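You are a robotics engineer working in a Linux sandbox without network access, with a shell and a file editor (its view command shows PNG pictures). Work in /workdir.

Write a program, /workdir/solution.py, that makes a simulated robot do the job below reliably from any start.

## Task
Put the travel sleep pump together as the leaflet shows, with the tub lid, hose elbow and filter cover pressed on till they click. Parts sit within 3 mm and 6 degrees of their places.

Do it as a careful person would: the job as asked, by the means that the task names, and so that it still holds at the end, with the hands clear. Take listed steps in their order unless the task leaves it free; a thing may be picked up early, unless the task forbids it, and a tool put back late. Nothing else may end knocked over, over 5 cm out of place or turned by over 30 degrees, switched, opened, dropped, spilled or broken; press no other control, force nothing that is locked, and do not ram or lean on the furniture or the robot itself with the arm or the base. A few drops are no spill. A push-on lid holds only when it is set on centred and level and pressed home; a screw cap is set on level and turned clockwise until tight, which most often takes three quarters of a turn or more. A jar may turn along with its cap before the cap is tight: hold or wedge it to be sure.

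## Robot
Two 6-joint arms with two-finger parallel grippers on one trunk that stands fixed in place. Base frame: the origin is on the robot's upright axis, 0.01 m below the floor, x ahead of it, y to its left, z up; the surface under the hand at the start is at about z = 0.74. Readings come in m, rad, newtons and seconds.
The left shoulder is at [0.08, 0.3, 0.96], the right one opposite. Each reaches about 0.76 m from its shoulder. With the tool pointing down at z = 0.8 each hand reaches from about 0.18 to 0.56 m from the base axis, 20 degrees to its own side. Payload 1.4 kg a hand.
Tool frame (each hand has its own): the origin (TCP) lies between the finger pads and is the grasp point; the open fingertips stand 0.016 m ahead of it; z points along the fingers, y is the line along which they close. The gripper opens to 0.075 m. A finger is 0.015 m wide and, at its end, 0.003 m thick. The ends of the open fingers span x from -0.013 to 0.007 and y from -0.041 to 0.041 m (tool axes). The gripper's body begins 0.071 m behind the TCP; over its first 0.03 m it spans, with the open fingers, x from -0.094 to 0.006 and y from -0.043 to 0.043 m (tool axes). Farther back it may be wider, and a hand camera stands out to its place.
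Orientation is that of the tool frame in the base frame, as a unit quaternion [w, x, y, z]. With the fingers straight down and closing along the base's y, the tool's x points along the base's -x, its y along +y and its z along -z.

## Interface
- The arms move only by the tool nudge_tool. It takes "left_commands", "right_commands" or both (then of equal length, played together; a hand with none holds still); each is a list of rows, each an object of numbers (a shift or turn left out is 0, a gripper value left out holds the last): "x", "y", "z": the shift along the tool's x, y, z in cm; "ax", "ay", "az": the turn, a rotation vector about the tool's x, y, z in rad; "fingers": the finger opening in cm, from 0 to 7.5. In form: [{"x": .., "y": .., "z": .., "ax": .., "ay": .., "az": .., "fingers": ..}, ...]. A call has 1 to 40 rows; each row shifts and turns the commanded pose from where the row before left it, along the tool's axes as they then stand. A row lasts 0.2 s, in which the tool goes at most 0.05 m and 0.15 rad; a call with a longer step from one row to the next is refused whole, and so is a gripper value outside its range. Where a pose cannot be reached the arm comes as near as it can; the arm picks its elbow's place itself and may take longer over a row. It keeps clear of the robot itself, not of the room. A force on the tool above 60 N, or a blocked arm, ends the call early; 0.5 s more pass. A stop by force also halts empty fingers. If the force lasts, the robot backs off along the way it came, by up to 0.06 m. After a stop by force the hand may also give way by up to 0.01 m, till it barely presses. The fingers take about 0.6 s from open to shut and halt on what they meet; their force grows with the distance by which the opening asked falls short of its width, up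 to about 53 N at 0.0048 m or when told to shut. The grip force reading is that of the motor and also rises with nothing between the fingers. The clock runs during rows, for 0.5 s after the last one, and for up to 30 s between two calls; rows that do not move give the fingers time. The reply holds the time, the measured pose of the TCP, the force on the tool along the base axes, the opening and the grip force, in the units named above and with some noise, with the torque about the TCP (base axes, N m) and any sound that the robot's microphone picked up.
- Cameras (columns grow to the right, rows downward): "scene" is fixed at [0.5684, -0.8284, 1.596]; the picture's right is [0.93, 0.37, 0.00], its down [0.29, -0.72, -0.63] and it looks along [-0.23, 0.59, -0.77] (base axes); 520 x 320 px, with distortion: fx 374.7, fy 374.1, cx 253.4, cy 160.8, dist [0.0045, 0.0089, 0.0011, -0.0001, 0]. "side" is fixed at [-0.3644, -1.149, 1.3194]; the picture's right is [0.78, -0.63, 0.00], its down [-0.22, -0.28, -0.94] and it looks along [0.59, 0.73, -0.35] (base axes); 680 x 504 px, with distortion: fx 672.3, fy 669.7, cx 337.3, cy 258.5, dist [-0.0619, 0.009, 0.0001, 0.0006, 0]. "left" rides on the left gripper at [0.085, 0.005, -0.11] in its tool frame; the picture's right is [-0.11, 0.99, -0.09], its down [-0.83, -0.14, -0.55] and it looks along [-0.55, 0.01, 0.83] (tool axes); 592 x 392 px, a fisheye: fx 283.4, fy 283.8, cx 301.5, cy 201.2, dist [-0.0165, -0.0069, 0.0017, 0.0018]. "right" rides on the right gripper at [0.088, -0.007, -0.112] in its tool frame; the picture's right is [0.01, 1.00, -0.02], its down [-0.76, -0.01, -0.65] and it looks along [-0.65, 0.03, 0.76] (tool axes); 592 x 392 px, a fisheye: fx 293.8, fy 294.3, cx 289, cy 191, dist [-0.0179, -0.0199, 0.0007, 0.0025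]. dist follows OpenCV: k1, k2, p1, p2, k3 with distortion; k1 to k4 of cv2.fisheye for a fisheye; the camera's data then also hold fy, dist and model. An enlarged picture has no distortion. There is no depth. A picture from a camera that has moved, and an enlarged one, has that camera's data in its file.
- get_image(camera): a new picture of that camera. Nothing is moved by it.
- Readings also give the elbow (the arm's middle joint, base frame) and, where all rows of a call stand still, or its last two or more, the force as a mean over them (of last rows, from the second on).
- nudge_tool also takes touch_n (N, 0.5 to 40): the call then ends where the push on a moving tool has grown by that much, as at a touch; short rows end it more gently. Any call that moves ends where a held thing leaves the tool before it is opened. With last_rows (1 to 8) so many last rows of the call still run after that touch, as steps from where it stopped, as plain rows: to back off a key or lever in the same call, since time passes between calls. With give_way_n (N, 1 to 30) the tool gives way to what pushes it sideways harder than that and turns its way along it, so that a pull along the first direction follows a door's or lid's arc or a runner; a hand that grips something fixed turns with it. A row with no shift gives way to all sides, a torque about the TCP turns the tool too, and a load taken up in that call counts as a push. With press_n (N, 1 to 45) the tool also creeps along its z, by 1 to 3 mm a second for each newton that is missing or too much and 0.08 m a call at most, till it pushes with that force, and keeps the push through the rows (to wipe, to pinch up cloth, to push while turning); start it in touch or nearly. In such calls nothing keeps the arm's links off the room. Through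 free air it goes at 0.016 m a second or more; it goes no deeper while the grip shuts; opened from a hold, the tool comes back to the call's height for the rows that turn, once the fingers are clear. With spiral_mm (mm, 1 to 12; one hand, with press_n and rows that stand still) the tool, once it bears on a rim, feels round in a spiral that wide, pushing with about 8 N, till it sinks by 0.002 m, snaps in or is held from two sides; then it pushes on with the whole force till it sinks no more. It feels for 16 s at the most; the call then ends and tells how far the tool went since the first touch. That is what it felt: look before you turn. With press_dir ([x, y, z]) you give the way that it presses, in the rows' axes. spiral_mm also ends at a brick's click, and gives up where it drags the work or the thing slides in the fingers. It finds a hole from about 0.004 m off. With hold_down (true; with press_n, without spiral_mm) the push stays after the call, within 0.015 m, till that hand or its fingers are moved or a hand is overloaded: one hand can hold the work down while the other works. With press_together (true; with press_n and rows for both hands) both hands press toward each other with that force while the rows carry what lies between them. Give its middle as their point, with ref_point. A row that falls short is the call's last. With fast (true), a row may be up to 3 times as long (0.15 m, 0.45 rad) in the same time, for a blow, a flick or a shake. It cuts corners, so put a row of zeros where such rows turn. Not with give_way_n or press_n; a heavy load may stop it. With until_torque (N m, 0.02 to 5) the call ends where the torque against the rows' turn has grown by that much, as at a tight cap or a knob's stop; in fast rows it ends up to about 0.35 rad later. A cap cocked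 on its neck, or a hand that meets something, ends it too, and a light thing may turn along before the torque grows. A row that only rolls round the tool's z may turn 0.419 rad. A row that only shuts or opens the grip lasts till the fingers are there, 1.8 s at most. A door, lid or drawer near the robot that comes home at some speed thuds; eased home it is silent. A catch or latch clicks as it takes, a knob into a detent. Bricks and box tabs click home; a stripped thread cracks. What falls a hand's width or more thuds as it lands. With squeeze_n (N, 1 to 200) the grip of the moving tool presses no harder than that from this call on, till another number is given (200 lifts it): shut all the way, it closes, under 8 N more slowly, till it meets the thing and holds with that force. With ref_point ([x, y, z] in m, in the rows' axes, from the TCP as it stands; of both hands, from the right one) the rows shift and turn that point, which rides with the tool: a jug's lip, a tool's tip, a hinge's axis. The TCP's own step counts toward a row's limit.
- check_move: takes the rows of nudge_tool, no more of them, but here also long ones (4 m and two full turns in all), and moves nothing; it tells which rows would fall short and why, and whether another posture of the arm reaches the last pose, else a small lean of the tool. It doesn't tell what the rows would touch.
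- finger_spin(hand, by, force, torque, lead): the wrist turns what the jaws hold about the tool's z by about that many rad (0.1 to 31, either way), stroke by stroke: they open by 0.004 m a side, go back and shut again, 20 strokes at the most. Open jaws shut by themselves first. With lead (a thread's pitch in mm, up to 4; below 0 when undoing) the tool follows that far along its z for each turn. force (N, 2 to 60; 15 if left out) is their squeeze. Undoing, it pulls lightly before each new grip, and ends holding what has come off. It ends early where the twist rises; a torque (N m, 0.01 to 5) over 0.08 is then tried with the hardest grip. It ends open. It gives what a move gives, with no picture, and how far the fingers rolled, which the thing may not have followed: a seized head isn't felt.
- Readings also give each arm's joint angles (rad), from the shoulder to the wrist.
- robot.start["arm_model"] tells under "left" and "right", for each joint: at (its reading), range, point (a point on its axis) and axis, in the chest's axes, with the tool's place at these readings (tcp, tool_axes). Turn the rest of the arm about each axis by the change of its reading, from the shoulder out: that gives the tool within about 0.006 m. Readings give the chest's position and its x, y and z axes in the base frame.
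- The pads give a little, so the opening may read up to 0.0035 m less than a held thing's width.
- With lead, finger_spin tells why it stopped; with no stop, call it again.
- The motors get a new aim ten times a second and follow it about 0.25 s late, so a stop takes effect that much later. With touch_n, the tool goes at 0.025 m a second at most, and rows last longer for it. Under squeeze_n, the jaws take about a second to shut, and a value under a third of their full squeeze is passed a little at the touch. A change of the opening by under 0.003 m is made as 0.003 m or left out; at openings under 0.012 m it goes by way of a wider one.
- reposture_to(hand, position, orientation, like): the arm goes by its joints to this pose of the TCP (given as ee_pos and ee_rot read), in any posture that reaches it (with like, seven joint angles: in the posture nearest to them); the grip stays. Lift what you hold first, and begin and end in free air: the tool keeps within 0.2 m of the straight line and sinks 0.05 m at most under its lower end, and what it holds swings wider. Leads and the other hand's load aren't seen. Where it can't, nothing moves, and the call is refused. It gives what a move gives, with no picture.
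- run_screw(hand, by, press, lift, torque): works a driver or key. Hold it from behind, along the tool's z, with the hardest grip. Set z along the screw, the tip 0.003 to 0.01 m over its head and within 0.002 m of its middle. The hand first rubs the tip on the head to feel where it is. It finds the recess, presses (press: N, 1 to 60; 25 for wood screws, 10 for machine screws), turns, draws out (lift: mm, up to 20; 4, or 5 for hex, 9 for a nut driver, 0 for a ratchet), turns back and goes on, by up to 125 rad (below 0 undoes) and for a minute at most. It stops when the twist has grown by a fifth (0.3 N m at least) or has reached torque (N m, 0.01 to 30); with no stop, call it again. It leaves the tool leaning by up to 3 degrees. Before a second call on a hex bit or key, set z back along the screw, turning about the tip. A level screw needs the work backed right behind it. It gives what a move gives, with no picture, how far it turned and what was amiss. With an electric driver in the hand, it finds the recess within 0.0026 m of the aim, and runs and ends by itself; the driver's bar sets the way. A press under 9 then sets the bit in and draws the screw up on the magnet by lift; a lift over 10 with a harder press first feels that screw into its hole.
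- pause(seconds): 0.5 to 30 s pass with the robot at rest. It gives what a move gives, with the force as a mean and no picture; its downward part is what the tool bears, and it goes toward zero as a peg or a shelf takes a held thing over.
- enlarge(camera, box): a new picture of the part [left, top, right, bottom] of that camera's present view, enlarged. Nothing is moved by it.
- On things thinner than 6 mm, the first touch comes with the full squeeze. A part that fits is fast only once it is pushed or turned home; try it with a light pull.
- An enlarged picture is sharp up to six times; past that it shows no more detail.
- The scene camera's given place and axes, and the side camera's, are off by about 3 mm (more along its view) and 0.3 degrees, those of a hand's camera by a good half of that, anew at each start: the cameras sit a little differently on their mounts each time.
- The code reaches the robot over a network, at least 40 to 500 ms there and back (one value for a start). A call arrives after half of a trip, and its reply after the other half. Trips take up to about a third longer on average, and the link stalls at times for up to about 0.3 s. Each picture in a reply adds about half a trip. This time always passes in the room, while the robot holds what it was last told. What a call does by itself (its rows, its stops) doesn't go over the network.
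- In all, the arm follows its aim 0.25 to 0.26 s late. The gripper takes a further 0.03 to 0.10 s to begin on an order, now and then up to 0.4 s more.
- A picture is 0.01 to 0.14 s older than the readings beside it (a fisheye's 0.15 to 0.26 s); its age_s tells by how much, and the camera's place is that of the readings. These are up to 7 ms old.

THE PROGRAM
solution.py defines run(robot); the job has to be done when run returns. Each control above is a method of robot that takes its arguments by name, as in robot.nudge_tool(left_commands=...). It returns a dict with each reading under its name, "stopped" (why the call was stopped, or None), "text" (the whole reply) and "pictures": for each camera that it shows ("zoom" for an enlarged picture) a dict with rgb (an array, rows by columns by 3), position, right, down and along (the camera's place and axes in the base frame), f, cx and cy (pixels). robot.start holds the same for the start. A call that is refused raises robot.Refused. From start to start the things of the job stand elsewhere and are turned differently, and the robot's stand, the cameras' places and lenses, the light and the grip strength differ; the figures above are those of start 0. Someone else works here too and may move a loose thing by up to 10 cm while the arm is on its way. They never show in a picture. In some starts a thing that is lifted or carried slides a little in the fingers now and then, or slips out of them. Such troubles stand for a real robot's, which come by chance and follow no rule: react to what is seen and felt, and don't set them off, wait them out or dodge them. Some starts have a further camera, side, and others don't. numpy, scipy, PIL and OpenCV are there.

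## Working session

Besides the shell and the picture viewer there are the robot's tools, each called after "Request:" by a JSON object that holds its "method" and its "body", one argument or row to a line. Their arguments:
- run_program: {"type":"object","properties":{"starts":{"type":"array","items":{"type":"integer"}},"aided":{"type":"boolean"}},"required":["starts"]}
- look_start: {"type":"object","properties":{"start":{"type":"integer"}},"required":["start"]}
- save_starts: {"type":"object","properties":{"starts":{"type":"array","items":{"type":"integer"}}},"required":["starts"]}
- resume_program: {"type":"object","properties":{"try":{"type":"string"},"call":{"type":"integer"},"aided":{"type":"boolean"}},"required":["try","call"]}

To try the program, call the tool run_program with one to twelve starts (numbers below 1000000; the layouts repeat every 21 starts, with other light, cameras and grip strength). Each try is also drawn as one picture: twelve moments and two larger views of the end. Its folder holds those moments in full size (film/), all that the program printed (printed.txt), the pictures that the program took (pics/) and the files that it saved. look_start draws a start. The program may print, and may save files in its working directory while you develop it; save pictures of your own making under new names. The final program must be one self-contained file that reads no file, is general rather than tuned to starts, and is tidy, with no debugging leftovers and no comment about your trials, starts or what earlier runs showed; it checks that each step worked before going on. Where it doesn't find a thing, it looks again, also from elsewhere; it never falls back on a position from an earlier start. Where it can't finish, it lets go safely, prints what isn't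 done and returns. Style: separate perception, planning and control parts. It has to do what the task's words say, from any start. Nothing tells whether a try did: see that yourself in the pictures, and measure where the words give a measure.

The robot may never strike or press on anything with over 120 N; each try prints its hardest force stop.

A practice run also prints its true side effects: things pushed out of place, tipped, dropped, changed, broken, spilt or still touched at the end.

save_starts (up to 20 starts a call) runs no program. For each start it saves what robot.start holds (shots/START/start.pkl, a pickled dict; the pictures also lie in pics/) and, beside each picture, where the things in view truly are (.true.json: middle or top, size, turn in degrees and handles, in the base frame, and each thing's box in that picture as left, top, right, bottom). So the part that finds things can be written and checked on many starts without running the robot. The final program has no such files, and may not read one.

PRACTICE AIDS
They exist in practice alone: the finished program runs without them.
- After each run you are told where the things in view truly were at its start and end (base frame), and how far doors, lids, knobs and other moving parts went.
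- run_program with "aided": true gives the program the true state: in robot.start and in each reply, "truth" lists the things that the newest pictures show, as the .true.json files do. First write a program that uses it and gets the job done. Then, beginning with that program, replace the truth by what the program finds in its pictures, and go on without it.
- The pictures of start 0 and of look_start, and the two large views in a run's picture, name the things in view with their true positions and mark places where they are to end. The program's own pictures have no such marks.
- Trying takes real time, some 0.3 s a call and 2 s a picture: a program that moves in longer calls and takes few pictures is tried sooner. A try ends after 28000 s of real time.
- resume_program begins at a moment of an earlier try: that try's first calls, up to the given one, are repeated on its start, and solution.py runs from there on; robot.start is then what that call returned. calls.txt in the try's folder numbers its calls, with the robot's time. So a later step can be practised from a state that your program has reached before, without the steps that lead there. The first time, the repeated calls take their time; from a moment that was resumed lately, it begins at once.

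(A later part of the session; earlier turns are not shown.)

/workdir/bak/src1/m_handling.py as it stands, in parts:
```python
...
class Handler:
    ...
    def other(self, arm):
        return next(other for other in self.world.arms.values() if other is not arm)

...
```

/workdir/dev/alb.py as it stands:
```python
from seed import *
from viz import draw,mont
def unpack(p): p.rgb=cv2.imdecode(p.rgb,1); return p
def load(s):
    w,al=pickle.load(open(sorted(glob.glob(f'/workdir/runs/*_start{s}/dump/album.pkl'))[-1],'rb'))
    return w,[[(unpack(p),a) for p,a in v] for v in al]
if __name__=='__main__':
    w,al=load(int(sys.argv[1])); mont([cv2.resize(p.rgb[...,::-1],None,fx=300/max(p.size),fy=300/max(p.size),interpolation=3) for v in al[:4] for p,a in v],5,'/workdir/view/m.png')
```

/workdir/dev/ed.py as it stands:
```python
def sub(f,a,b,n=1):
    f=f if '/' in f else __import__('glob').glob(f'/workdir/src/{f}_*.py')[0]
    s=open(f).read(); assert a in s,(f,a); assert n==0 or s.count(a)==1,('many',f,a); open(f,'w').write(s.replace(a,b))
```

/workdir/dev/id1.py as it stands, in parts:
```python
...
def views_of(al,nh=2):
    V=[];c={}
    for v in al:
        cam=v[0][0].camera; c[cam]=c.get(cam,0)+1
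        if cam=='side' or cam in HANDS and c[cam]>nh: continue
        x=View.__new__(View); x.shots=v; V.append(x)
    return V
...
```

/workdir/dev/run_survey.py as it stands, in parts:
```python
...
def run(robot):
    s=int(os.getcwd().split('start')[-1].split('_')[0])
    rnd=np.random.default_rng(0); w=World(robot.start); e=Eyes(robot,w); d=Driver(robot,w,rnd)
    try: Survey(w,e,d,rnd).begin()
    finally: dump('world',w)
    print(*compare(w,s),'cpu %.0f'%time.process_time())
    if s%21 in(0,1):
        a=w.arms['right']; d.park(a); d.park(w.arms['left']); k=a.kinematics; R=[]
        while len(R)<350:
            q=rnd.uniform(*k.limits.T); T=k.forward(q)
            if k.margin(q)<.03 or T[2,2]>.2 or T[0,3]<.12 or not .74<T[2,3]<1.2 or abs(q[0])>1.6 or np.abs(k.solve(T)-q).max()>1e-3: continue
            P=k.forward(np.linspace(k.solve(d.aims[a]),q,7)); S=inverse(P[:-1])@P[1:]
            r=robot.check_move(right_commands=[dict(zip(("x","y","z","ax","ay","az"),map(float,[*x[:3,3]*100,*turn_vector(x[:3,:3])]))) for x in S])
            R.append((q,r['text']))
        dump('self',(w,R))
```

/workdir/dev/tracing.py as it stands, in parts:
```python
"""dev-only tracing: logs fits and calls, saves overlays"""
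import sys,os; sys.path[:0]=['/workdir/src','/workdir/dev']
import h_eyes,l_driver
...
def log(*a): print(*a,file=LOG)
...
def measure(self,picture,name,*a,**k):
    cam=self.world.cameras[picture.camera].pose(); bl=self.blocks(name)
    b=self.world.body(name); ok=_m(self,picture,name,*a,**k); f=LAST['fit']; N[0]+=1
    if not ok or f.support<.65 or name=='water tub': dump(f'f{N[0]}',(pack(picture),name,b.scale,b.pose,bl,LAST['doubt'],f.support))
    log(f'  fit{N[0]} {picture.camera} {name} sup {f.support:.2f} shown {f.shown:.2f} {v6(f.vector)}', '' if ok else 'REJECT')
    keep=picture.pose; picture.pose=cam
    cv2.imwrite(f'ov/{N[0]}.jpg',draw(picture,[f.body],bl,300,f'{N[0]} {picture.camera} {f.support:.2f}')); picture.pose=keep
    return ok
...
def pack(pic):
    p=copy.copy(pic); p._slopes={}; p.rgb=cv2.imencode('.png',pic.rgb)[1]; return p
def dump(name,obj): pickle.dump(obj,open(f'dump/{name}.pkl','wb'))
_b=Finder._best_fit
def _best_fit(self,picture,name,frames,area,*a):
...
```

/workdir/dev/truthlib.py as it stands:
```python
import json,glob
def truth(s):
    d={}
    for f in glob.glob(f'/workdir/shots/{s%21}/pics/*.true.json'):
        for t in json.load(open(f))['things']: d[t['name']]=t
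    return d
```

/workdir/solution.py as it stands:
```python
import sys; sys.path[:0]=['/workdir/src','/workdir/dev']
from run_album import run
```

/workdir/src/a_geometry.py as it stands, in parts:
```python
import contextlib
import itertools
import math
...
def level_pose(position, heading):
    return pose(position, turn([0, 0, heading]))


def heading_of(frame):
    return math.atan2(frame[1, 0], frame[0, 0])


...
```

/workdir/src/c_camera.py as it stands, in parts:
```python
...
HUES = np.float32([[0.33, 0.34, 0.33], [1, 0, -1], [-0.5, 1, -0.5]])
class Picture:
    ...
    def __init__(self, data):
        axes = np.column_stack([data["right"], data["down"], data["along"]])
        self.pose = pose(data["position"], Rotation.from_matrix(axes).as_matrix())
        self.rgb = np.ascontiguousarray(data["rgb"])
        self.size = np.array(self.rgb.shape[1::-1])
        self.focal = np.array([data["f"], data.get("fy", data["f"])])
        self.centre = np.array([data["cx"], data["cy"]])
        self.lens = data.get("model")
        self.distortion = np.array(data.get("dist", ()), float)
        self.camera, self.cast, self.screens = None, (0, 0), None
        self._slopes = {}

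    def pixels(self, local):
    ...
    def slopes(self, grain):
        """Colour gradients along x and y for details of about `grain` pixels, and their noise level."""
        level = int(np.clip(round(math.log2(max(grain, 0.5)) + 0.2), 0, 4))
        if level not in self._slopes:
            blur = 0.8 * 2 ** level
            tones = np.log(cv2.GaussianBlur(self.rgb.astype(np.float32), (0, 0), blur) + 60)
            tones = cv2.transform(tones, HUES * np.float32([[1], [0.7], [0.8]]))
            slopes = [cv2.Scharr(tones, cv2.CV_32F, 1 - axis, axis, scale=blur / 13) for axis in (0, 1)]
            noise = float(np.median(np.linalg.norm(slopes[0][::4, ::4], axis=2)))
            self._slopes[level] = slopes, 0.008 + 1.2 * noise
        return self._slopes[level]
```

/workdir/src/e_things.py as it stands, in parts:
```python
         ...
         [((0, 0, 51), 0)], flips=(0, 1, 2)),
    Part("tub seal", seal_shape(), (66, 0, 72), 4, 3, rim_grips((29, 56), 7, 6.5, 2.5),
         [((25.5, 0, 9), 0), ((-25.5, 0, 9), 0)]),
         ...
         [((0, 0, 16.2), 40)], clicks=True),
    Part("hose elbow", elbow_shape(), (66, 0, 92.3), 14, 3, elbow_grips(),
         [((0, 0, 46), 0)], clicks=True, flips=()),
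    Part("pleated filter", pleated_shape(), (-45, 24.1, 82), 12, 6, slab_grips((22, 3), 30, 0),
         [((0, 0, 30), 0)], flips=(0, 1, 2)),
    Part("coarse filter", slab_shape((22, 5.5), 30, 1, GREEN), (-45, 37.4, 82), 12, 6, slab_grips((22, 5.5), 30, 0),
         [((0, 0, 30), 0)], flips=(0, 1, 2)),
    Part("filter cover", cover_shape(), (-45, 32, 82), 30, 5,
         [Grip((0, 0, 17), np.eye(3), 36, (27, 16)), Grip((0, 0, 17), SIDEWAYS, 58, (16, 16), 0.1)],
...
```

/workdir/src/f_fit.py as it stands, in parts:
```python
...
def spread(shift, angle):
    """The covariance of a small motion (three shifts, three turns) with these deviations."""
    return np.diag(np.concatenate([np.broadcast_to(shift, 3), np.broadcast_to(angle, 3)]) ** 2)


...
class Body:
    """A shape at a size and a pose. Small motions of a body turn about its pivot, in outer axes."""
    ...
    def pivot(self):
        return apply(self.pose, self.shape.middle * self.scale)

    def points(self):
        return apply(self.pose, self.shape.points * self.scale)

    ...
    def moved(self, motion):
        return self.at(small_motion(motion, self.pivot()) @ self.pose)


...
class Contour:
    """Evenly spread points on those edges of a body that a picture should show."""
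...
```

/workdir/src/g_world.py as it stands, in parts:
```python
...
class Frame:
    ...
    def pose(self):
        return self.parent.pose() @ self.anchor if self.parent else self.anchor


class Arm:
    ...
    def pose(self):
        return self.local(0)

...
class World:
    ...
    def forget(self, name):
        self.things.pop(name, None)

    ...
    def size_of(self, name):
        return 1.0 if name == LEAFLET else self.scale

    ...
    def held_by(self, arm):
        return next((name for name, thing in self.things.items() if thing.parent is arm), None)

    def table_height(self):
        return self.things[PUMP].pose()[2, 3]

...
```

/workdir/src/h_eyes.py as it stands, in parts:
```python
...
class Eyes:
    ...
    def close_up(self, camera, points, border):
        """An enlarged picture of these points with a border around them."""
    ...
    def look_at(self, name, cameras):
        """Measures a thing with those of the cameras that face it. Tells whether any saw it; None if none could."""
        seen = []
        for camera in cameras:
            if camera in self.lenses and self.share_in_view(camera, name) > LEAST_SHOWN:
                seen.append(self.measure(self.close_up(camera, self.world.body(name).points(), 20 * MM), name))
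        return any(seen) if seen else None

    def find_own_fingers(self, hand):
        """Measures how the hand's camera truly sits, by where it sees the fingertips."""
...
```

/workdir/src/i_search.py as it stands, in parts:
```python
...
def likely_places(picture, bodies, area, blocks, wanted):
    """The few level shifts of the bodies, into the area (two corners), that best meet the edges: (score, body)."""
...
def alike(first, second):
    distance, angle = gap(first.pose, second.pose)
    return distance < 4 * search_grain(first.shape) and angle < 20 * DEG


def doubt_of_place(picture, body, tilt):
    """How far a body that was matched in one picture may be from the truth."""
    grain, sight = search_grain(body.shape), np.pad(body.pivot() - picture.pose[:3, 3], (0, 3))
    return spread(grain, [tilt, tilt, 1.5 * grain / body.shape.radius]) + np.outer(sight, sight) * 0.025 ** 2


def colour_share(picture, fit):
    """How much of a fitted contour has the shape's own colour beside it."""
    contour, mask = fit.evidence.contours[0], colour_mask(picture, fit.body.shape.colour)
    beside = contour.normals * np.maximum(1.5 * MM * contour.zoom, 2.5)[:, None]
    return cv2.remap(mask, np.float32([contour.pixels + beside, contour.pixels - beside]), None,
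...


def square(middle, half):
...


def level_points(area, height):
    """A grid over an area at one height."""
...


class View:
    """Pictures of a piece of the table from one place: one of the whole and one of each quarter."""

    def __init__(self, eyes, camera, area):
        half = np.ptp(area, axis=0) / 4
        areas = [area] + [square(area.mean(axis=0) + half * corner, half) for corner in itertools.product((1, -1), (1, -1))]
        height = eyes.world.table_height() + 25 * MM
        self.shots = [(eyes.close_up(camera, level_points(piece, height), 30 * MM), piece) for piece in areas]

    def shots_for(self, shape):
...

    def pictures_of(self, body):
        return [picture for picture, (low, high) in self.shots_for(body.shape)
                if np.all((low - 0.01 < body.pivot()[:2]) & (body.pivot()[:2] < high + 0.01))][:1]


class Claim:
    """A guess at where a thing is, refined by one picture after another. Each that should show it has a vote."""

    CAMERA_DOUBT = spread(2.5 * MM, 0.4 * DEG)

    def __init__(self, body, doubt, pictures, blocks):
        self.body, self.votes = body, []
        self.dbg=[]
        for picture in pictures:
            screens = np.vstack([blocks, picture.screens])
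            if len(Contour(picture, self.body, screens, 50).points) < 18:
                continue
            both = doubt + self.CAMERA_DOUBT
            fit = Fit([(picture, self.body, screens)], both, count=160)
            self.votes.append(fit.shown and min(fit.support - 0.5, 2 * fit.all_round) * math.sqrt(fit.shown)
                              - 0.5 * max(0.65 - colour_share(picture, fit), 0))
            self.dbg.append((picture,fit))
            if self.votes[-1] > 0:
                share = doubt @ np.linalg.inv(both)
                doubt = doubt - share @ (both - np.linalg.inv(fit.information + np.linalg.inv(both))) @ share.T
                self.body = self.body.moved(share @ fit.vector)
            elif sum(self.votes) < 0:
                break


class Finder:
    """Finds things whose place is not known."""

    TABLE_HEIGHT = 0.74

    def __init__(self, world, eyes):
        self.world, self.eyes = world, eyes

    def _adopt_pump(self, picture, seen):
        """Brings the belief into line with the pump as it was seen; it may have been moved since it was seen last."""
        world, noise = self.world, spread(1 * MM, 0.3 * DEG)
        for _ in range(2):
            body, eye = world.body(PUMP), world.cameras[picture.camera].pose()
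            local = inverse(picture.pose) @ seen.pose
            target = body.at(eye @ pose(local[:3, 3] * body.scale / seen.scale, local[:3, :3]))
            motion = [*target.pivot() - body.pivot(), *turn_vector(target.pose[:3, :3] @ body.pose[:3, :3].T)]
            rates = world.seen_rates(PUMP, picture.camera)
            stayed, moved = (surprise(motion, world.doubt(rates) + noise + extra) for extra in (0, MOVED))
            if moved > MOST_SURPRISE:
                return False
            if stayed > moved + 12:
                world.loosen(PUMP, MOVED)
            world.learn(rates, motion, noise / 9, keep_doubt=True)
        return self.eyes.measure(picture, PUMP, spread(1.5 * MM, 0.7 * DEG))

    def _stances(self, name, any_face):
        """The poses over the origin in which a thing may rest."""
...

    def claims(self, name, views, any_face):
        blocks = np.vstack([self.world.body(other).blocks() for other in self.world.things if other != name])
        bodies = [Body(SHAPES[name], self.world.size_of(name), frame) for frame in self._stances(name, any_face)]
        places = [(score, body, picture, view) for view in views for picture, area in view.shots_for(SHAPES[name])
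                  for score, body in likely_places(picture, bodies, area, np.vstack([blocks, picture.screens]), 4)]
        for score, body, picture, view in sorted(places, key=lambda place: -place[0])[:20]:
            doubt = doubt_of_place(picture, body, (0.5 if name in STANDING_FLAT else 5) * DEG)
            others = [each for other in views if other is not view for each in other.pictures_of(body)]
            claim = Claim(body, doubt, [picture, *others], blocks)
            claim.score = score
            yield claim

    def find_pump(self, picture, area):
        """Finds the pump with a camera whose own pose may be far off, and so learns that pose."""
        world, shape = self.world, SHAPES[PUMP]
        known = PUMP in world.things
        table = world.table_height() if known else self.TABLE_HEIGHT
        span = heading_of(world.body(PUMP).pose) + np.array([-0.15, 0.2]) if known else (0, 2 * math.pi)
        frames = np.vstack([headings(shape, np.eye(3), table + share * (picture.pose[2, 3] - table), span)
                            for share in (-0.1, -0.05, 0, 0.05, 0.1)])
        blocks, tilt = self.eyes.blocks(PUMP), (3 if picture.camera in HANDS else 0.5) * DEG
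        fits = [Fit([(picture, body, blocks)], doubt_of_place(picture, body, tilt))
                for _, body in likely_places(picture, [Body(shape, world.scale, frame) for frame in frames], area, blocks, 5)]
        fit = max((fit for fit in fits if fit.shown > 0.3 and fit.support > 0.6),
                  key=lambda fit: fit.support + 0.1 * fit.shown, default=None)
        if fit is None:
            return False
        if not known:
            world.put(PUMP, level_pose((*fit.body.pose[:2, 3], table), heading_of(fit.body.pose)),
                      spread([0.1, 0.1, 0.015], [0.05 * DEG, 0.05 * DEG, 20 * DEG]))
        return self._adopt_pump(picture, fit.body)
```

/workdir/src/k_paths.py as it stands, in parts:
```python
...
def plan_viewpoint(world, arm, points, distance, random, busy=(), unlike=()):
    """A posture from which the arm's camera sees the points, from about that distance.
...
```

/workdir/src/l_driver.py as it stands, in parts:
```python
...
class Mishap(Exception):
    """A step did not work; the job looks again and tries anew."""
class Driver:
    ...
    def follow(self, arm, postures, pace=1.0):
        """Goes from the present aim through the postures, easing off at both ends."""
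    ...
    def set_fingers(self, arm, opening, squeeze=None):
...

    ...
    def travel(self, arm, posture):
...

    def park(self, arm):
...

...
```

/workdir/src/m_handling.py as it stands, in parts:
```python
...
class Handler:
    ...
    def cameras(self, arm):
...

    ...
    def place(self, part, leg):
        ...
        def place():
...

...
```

```bash
cd /workdir && export OPENBLAS_NUM_THREADS=1 && sed -i 's/shots\/{s%21}/shots\/{s if s<40 else s%21}/' dev/truthlib.py && python - <<'E'
s=open('src/i_search.py').read()
a=s.index('class Claim'); b=s.index('    def _adopt_pump')
s=s[:a]+'''class Claim:
    """A guess at where a thing is, refined by one picture after another. Each that should show it has a vote."""

    CAMERA_DOUBT = spread(2.5 * MM, 0.4 * DEG)

    def __init__(self, name, body, doubt, pictures, blocks):
        self.name, self.body, self.pictures, self.votes = name, body, pictures, []
        for picture in pictures:
            screens = np.vstack([blocks, picture.screens])
            if sum(self.votes) < 0 or len(Contour(picture, self.body, screens, 50).points) < 18:
                continue
            both = doubt + self.CAMERA_DOUBT
            fit = Fit([(picture, self.body, screens)], both, count=160)
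            self.votes.append(fit.shown and min(fit.support - 0.5, 2 * fit.all_round) * math.sqrt(fit.shown)
                              - 0.5 * max(0.65 - colour_share(picture, fit), 0))
            if self.votes[-1] > 0:
                share = doubt @ np.linalg.inv(both)
                doubt = doubt - share @ (both - np.linalg.inv(fit.information + np.linalg.inv(both))) @ share.T
                self.body = self.body.moved(share @ fit.vector)

    def weight(self):
        """What the votes come to; one picture alone proves nothing."""
        return sum(self.votes) * (sum(vote > 0.03 for vote in self.votes) >= 2)


class Finder:
    """Finds things whose place is not known."""

    TABLE_HEIGHT = 0.74

    def __init__(self, world, eyes):
        self.world, self.eyes = world, eyes

'''+s[b:]
a=s.index('    def claims(self'); b=s.index('    def find_pump')
s=s[:a]+'''    def _claims(self, name, views, any_face, blocks):
        bodies = [Body(SHAPES[name], self.world.size_of(name), frame) for frame in self._stances(name, any_face)]
        places = [(score, body, picture, view) for view in views for picture, area in view.shots_for(SHAPES[name])
                  for score, body in likely_places(picture, bodies, area, np.vstack([blocks, picture.screens]), 4)]
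        claims = []
        for _, body, picture, view in sorted(places, key=lambda place: -place[0])[:20]:
            if not any(claim.weight() > 0.5 and alike(claim.body, body) for claim in claims):
                doubt = doubt_of_place(picture, body, (0.5 if name in STANDING_FLAT else 5) * DEG)
                others = [each for other in views if other is not view for each in other.pictures_of(body)]
                claims.append(Claim(name, body, doubt, [picture, *others], blocks))
        return claims

    def find(self, names, views, any_face=False):
        """Places one of these things, which look alike, where the views agree best; tells whether they do."""
        world = self.world
        blocks = np.vstack([world.body(name).blocks() for name in world.things])
        best = max((claim for name in names for claim in self._claims(name, views, any_face, blocks)),
                   key=Claim.weight, default=None)
        if best is None or best.weight() < 0.28:
            return False
        if best.name in BOARDS:
            best = max((Claim(name, Body(SHAPES[name], world.scale, best.body.pose @ level_pose((0, 0, 0), heading)),
                              spread(MM, 0.3 * DEG), best.pictures, blocks)
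                        for name in names for heading in (0, math.pi)), key=Claim.weight)
        if best.name in STANDING_FLAT:
            world.put(best.name, level_pose((*best.body.pose[:2, 3], world.table_height()), heading_of(best.body.pose)),
                      spread([3 * MM, 3 * MM, MM], [0.1 * DEG, 0.1 * DEG, DEG]))
        else:
            world.put(best.name, best.body.pose, spread(3 * MM, 2 * DEG))
        return True

'''+s[b:]
open('src/i_search.py','w').write(s)
E
cat > src/n_survey.py <<'E'
from m_handling import *  # build: drop

# Things that are easy to tell come first, since they may hide the others or look like them.
SEARCH_ORDER = [LEAFLET, "water tub", "tub seal", "tub lid", "filter cover", "coarse filter", "hose elbow",
                *BOARDS, "baffle", "pleated filter"]


class Survey:
    """Looks round till each thing has been seen in one place from two sides."""

    def __init__(self, world, eyes, driver, random):
        self.world, self.eyes, self.driver, self.random = world, eyes, driver, random
        self.finder = Finder(world, eyes)
        self.table = []

    def begin(self):
        for hand in HANDS:
            self.eyes.find_own_fingers(hand)
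        self._find_pump()
        middle = self.world.body(PUMP).pivot()[1]
        self.table = [square((0.51, middle + side * 0.24), 0.24) for side in (1, -1)]
        seen = [self._sees_pump_again(hand) for hand in HANDS]
        for arm, count in zip(self.world.arms.values(), seen):
            self._calibrate(arm, count)
        self.finder.find([LEAFLET], [View(self.eyes, camera, square((0.75, middle), (0.2, 0.3)), quarters=False)
                                     for camera in self.eyes.lenses])
        self.seek(SEARCH_ORDER, self.table)

    def _find_pump(self):
        area = square((0.48, 0), (0.22, 0.4))
        for swivel in (0, 0.3, 0.5):
            if swivel:
                for arm in self.world.arms.values():
                    self.driver.follow(arm, [arm.home + (-swivel * np.sign(arm.kinematics.foot[1]), -swivel, 0, 0, 0, 0)])
            for camera in ("scene", *HANDS, "side"):
                if camera in self.eyes.lenses and self._sees_pump(camera, area, Finder.TABLE_HEIGHT):
                    return
                self.world.forget(PUMP)
        raise Mishap("the pump is nowhere to be seen")

    def _sees_pump(self, camera, area, height):
        return self.finder.find_pump(self.eyes.close_up(camera, level_points(area, height + 0.04), 0.1), area)

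    def _sees_pump_again(self, camera):
        pump = self.world.body(PUMP)
        return any(self._sees_pump(camera, square(pump.pivot(), reach), pump.pose[2, 3]) for reach in (0.07, 0.17))

    def _calibrate(self, arm, seen):
        """Learns an arm's errors from how its camera sees the pump from several sides."""
        sights = []
        while seen < 4 and len(sights) < 7:
            self.view(arm, self.world.body(PUMP).points(), 0.3 if seen else 0.4, sights)
            seen += bool(seen and self.eyes.look_at(PUMP, [arm.name]) or self._sees_pump_again(arm.name))
        if not seen:
            raise Mishap("the %s hand's camera does not see the pump" % arm.name)
        self.driver.park(arm)

    def view(self, arm, points, distance, sights):
        """Brings a hand's camera to where it sees the points otherwise than along these lines of sight."""
        viewpoint = plan_viewpoint(self.world, arm, points, distance, self.random, unlike=sights)
        if viewpoint is not None:
            with contextlib.suppress(Mishap):
                self.driver.travel(arm, viewpoint)
        sights.append(points.mean(axis=0) - self.world.cameras[arm.name].pose()[:3, 3])

    def _onlooker(self, spot):
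        """The empty hand that is best placed to look at a spot, with its fingers out of its camera's way."""
        arm = min(self.world.arms.values(),
                  key=lambda arm: abs(arm.kinematics.foot[1] - spot[1]) + bool(self.world.held_by(arm)))
        if arm.opening < WIDEST - 5 * MM:
            self.driver.set_fingers(arm, WIDEST)
        return arm

    def _photograph(self, area, sights):
        """Views of an area from two places that are not among the sights yet, and at first from the scene camera."""
        views = [] if sights else [View(self.eyes, "scene", area)]
        middle, width = area.mean(axis=0), np.ptp(area, axis=0).max()
        arm = self._onlooker(middle)
        for _ in range(2):
            self.view(arm, level_points(square(middle, 0.38 * width), self.world.table_height()), 0.2 + width / 2, sights)
            views.append(View(self.eyes, arm.name, area))
        self.driver.park(arm)
        return views

    def seek(self, names, areas, rounds=3):
        """Finds those of the things that have no place; tells whether all the parts among them have one now."""
        views, sights = [], [[] for _ in areas]
        for attempt in range(rounds):
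            for area, taken in zip(areas, sights):
                views += self._photograph(area, taken)
            for name in names:
                missing = [each for each in (BOARDS if name in BOARDS else [name]) if each not in self.world.things]
                if missing and not self.finder.find(missing, views) and name not in STANDING_FLAT:
                    self.finder.find(missing, views, any_face=True)
            if all(name in self.world.things or name in STANDING_FLAT and attempt for name in names):
                return True
        return False
E
cat > /tmp/e1.py <<'E'
import sys; sys.path.insert(0,'/workdir/dev')
from ed import sub
sub('i','''    def __init__(self, eyes, camera, area):
        half = np.ptp(area, axis=0) / 4
        areas = [area] + [square(area.mean(axis=0) + half * corner, half) for corner in itertools.product((1, -1), (1, -1))]
''','''    def __init__(self, eyes, camera, area, quarters=True):
        areas, half = [area], np.ptp(area, axis=0) / 4
        if quarters:
            areas += [square(area.mean(axis=0) + half * corner, half) for corner in itertools.product((1, -1), (1, -1))]
''')
sub('i','''        return [picture for picture, (low, high) in self.shots_for(body.shape)
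                if np.all((low - 0.01 < body.pivot()[:2]) & (body.pivot()[:2] < high + 0.01))][:1]
''','''        def outside(shot):
            return np.max((shot[1] - body.pivot()[:2]) * [[1], [-1]])

        shot = min(self.shots_for(body.shape), key=outside)
        return [shot[0]] if outside(shot) < body.shape.radius / 2 else []
''')
s=open('/workdir/dev/tracing.py').read(); s=s[:s.index('_b=Finder._best_fit')]+'''_c=Finder._claims
def _claims(self,name,views,any_face,blocks):
    t=time.process_time(); C=_c(self,name,views,any_face,blocks); L=sorted(C,key=lambda c:-sum(c.votes))
    L=L[:1]+[c for c in L[1:] if not alike(c.body,L[0].body)][:1]
    log(f'  search {name} {len(views)} views {"ANY" if any_face else ""} {time.process_time()-t:.1f}s',*[f'{(np.array(c.votes)*100).round().astype(int)} at {(c.body.pivot()*1e3).round().astype(int)}' for c in L])
    return C
Finder._claims=_claims
_f=Finder.find
def find(self,names,views,*a,**k):
    ok=_f(self,names,views,*a,**k)
    if not ok and not k: N[1]+=1; log('  MISS',names,N[1]); dump(f's{N[1]}',(self.world,names,[[(pack(p),ar) for p,ar in v.shots] for v in views]))
    return ok
Finder.find=find
'''
open('/workdir/dev/tracing.py','w').write(s)
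s=open('/workdir/dev/run_survey.py').read(); open('/workdir/dev/run_survey.py','w').write(s[:s.index('    if s%21 in(0,1)')])
E
python /tmp/e1.py; sed -i 's/run_album/run_survey/' solution.py; python -c "
import sys; sys.path[:0]=['src']; import n_survey"
```

```text
(no output)
```

```bash
cd /workdir && cat > /tmp/e1.py <<'E'
import sys; sys.path.insert(0,'/workdir/dev')
from ed import sub
sub('n','''        views, sights = [], [[] for _ in areas]
        for attempt in range(rounds):
            for area, taken in zip(areas, sights):
                views += self._photograph(area, taken)
''','''        latest, sights = [], [[] for _ in areas]
        for attempt in range(rounds):
            earlier, latest = latest, [view for area, taken in zip(areas, sights) for view in self._photograph(area, taken)]
            views = latest + earlier
''')
E
python /tmp/e1.py
```

```text
(no output)
```

Request:
{"method": "run_program", "body": {
  "starts": [23,24,27,28,29,30,31,33,35,37,38,20]
}}

```text
start 23: the simulator could not run this start; take another

start 24: the simulator could not run this start; take another

start 27: the program did not end by itself; ended at 77 s after 59 calls; force stops 0; side effects: none; picture: runs/021_start27/film.png
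truly, at the start (base frame, m): travel sleep pump middle [0.467, 0.075, 0.768], turned -156.0 degrees; water tub middle [0.526, -0.279, 0.76], turned -95.0 degrees; baffle middle [0.646, -0.154, 0.756], turned -58.0 degrees; tub seal middle [0.554, -0.193, 0.743], turned 91.0 degrees; pleated filter middle [0.418, 0.317, 0.746], turned 135.0 degrees; coarse filter middle [0.379, 0.326, 0.746], turned -71.0 degrees; tub lid middle [0.678, -0.247, 0.756], turned -4.0 degrees; hose elbow middle [0.43, 0.466, 0.743], turned 107.0 degrees; filter cover middle [0.599, 0.307, 0.748], turned 88.0 degrees; parts board middle [0.502, 0.358, 0.732], turned -101.0 degrees
truly, at the end (base frame, m): travel sleep pump middle [0.467, 0.075, 0.768], turned -156.0 degrees; water tub middle [0.526, -0.279, 0.76], turned -95.0 degrees; baffle middle [0.646, -0.154, 0.756], turned -58.0 degrees; tub seal middle [0.554, -0.193, 0.743], turned 91.0 degrees; pleated filter middle [0.418, 0.317, 0.746], turned 135.0 degrees; coarse filter middle [0.379, 0.326, 0.746], turned -71.0 degrees; tub lid middle [0.678, -0.247, 0.756], turned -4.0 degrees; hose elbow middle [0.43, 0.466, 0.743], turned 107.0 degrees; filter cover middle [0.599, 0.307, 0.748], turned 88.0 degrees; parts board middle [0.502, 0.358, 0.732], turned -101.0 degrees

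start 28: the simulator could not run this start; take another

start 29: the simulator could not run this start; take another

start 30: the program did not end by itself; ended at 87 s after 59 calls; force stops 0; side effects: none; picture: runs/021_start30/film.png
truly, at the start (base frame, m): travel sleep pump middle [0.494, 0.084, 0.766], turned -100.0 degrees; water tub middle [0.465, -0.338, 0.754], turned 68.0 degrees; baffle middle [0.501, 0.294, 0.753], turned 41.0 degrees; tub seal middle [0.618, 0.279, 0.741], turned -90.0 degrees; pleated filter middle [0.616, -0.128, 0.743], turned 20.0 degrees; coarse filter middle [0.61, 0.204, 0.73], turned 144.0 degrees; tub lid middle [0.499, 0.378, 0.754], turned 127.0 degrees; hose elbow middle [0.673, -0.237, 0.741], turned 79.0 degrees; filter cover middle [0.546, -0.251, 0.745], turned 29.0 degrees; parts board middle [0.554, -0.195, 0.73], turned 102.0 degrees
truly, at the end (base frame, m): travel sleep pump middle [0.494, 0.084, 0.766], turned -100.0 degrees; water tub middle [0.465, -0.338, 0.754], turned 68.0 degrees; baffle middle [0.501, 0.294, 0.753], turned 41.0 degrees; tub seal middle [0.618, 0.279, 0.741], turned -90.0 degrees; pleated filter middle [0.616, -0.128, 0.743], turned 20.0 degrees; coarse filter middle [0.61, 0.204, 0.73], turned 144.0 degrees; tub lid middle [0.499, 0.378, 0.754], turned 127.0 degrees; hose elbow middle [0.673, -0.237, 0.741], turned 79.0 degrees; filter cover middle [0.546, -0.251, 0.745], turned 29.0 degrees; parts board middle [0.554, -0.195, 0.73], turned 102.0 degrees

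start 31: the simulator could not run this start; take another

start 33: the simulator could not run this start; take another

start 35: the simulator could not run this start; take another

start 37: the program did not end by itself; ended at 99 s after 59 calls; force stops 0; side effects: none; picture: runs/021_start37/film.png
truly, at the start (base frame, m): travel sleep pump middle [0.514, -0.082, 0.787], turned -7.0 degrees; water tub middle [0.598, 0.247, 0.778], turned 122.0 degrees; baffle middle [0.431, 0.142, 0.773], turned -58.0 degrees; tub seal middle [0.583, 0.144, 0.76], turned 95.0 degrees; pleated filter middle [0.659, -0.255, 0.762], turned -134.0 degrees; coarse filter middle [0.529, -0.408, 0.762], turned -129.0 degrees; tub lid middle [0.447, 0.231, 0.775], turned 95.0 degrees; hose elbow middle [0.507, -0.279, 0.76], turned -144.0 degrees; filter cover middle [0.633, -0.38, 0.765], turned -25.0 degrees; parts board middle [0.515, 0.187, 0.75], turned 95.0 degrees; parts board middle [0.582, -0.343, 0.748], turned 116.0 degrees
truly, at the end (base frame, m): travel sleep pump middle [0.514, -0.082, 0.787], turned -7.0 degrees; water tub middle [0.598, 0.247, 0.778], turned 122.0 degrees; baffle middle [0.431, 0.142, 0.773], turned -58.0 degrees; tub seal middle [0.583, 0.144, 0.76], turned 95.0 degrees; pleated filter middle [0.659, -0.255, 0.762], turned -134.0 degrees; coarse filter middle [0.529, -0.408, 0.762], turned -129.0 degrees; tub lid middle [0.447, 0.231, 0.775], turned 95.0 degrees; hose elbow middle [0.507, -0.279, 0.76], turned -144.0 degrees; filter cover middle [0.633, -0.38, 0.765], turned -25.0 degrees; parts board middle [0.515, 0.187, 0.75], turned 95.0 degrees; parts board middle [0.582, -0.343, 0.748], turned 116.0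 degrees

start 38: the program did not end by itself; ended at 83 s after 59 calls; force stops 0; side effects: none; picture: runs/021_start38/film.png
truly, at the start (base frame, m): travel sleep pump middle [0.498, -0.087, 0.78], turned 61.0 degrees; water tub middle [0.39, -0.409, 0.772], turned 130.0 degrees; baffle middle [0.591, -0.341, 0.768], turned -22.0 degrees; tub seal middle [0.458, -0.342, 0.756], turned 45.0 degrees; pleated filter middle [0.528, 0.153, 0.758], turned 62.0 degrees; coarse filter middle [0.71, 0.027, 0.751], turned 84.0 degrees; tub lid middle [0.553, -0.451, 0.769], turned -143.0 degrees; hose elbow middle [0.707, 0.265, 0.75], turned 90.0 degrees; filter cover middle [0.544, 0.218, 0.76], turned -123.0 degrees; parts board middle [0.512, -0.382, 0.747], turned -97.0 degrees
truly, at the end (base frame, m): travel sleep pump middle [0.498, -0.087, 0.78], turned 61.0 degrees; water tub middle [0.39, -0.409, 0.772], turned 130.0 degrees; baffle middle [0.591, -0.341, 0.768], turned -22.0 degrees; tub seal middle [0.458, -0.342, 0.756], turned 45.0 degrees; pleated filter middle [0.528, 0.153, 0.758], turned 62.0 degrees; coarse filter middle [0.71, 0.027, 0.751], turned 84.0 degrees; tub lid middle [0.553, -0.451, 0.769], turned -143.0 degrees; hose elbow middle [0.707, 0.265, 0.75], turned 90.0 degrees; filter cover middle [0.544, 0.218, 0.76], turned -123.0 degrees; parts board middle [0.512, -0.382, 0.747], turned -97.0 degrees

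start 20: the simulator could not run this start; take another
```

```bash
cd /workdir; free -m; cat /sys/fs/cgroup/memory.max 2>/dev/null; cat /sys/fs/cgroup/memory.events 2>/dev/null; dmesg 2>/dev/null | tail -3 | cut -c1-200; ls runs | tail -13 | tr '\n' ' '; cat runs/021_start27/printed.txt | tail -3; grep search runs/021_start27/trace.txt; ps aux --sort=-rss | head -5 | cut -c1-200
```

```text
               total        used        free      shared  buff/cache   available
Mem:            3984         324        3720          13         129        3660
Swap:              0           0           0
020_start38 021_start20 021_start23 021_start24 021_start27 021_start28 021_start29 021_start30 021_start31 021_start33 021_start35 021_start37 021_start38   search leaflet 4 views  1.2s [39 33 10] at [807 146 855] [-7] at [841 334 856]
  search water tub 6 views  4.3s [35 31] at [ 525 -280  760] [ 7  3 -4] at [408  47 738]
  search tub seal 6 views  2.8s [37 36] at [ 552 -193  743] [  4 -41] at [ 584 -208  729]
  search tub lid 6 views  4.0s [29 29 26] at [ 678 -247  754] [31 27 27] at [ 678 -247  754]
  search filter cover 6 views  7.4s [46 43 40] at [601 308 749] [-17] at [598 307 750]
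USER       PID %CPU %MEM    VSZ   RSS TTY      STAT START   TIME COMMAND
root         1  0.4  0.3  65808 13836 ?        S<Ll 13:44   0:43 /process_api --firecracker-init --addr 0.0.0.0:2024 --max-ws-buffer-size 32768 --block-local-connections --log-vsock-port 5002 --contro
agent    10419  0.0  0.1   7112  4212 ?        R    16:25   0:00 ps aux --sort=-rss
agent    10403  0.0  0.0   6468  3568 ?        S    16:25   0:00 bash /dev/fd/3
```

```bash
cd /workdir && export OPENBLAS_NUM_THREADS=1 && cat > /tmp/e1.py <<'E'
import sys; sys.path.insert(0,'/workdir/dev')
from ed import sub
s=open('/workdir/src/c_camera.py').read(); s=s[:s.index('        level = int(np.clip(round(math.log2')]+'''        return self._slopes(0.8 * 2 ** int(np.clip(round(math.log2(max(grain, 0.5)) + 0.2), 0, 4)))

    @functools.lru_cache(maxsize=16)
    def _slopes(self, blur):
        tones = np.log(cv2.GaussianBlur(self.rgb.astype(np.float32), (0, 0), blur) + 60)
        tones = cv2.transform(tones, HUES * np.float32([[1], [0.7], [0.8]]))
        slopes = [cv2.Scharr(tones, cv2.CV_32F, 1 - axis, axis, scale=blur / 13) for axis in (0, 1)]
        return slopes, 0.008 + 1.2 * float(np.median(np.linalg.norm(slopes[0][::4, ::4], axis=2)))
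'''
open('/workdir/src/c_camera.py','w').write(s.replace('        self._slopes = {}\n',''))
sub('a','import itertools','import functools\nimport itertools')
sub('/workdir/dev/tracing.py',' p._slopes={};','')
sub('/workdir/dev/alb.py','def unpack(p): ',"def unpack(p): p.__dict__.pop('_slopes',0); ")
E
python /tmp/e1.py; cat > dev/id4.py <<'E'
from id1 import *
import resource,cProfile,pstats
from n_survey import SEARCH_ORDER
w,al=load(int(sys.argv[1])); V=views_of(al); F=Finder(w,None)
def go():
  for name in SEARCH_ORDER:
    m=[e for e in (BOARDS if name in BOARDS else [name]) if e not in w.things]; print(name,F.find(m,V),resource.getrusage(0).ru_maxrss//1024,end='; ')
cProfile.run('go()','/tmp/p'); print(); pstats.Stats('/tmp/p').sort_stats('cumtime').print_stats('src',14)
E
python dev/id4.py 22 | cut -c1-150 | grep -v '^$'
```

```text
leaflet True 261; water tub True 367; tub seal True 374; tub lid True 374; filter cover True 374; coarse filter True 378; hose elbow True 387; tub boa
Mon Jan  4 16:26:35 2027    /tmp/p
         18752739 function calls (18696374 primitive calls) in 48.900 seconds
   Ordered by: cumulative time
   List reduced from 338 to 71 due to restriction <'src'>
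   List reduced from 71 to 14 due to restriction <14>
   ncalls  tottime  percall  cumtime  percall filename:lineno(function)
       11    0.000    0.000   48.900    4.445 /workdir/src/i_search.py:206(find)
      203    0.001    0.000   48.586    0.239 /workdir/src/i_search.py:210(<genexpr>)
       12    0.051    0.004   48.586    4.049 /workdir/src/i_search.py:194(_claims)
      216    1.054    0.005   40.908    0.189 /workdir/src/i_search.py:55(likely_places)
    42213    4.639    0.000   28.272    0.001 /workdir/src/i_search.py:36(match_tile)
    42910    4.218    0.000   16.524    0.000 /workdir/src/f_fit.py:43(__init__)
      216    2.347    0.011    8.513    0.039 /workdir/src/i_search.py:11(edge_maps)
      198    0.016    0.000    7.788    0.039 /workdir/src/i_search.py:136(__init__)
      287    0.141    0.000    6.415    0.022 /workdir/src/f_fit.py:154(__init__)
   129564    0.132    0.000    6.247    0.000 /workdir/src/c_camera.py:32(project)
   129564    3.577    0.000    3.596    0.000 /workdir/src/c_camera.py:20(pixels)
    45084    1.960    0.000    2.582    0.000 /workdir/src/d_shape.py:137(hidden)
     2191    0.039    0.000    2.535    0.001 /workdir/src/f_fit.py:128(support)
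   276342    2.355    0.000    2.386    0.000 /workdir/src/a_geometry.py:67(apply)
```

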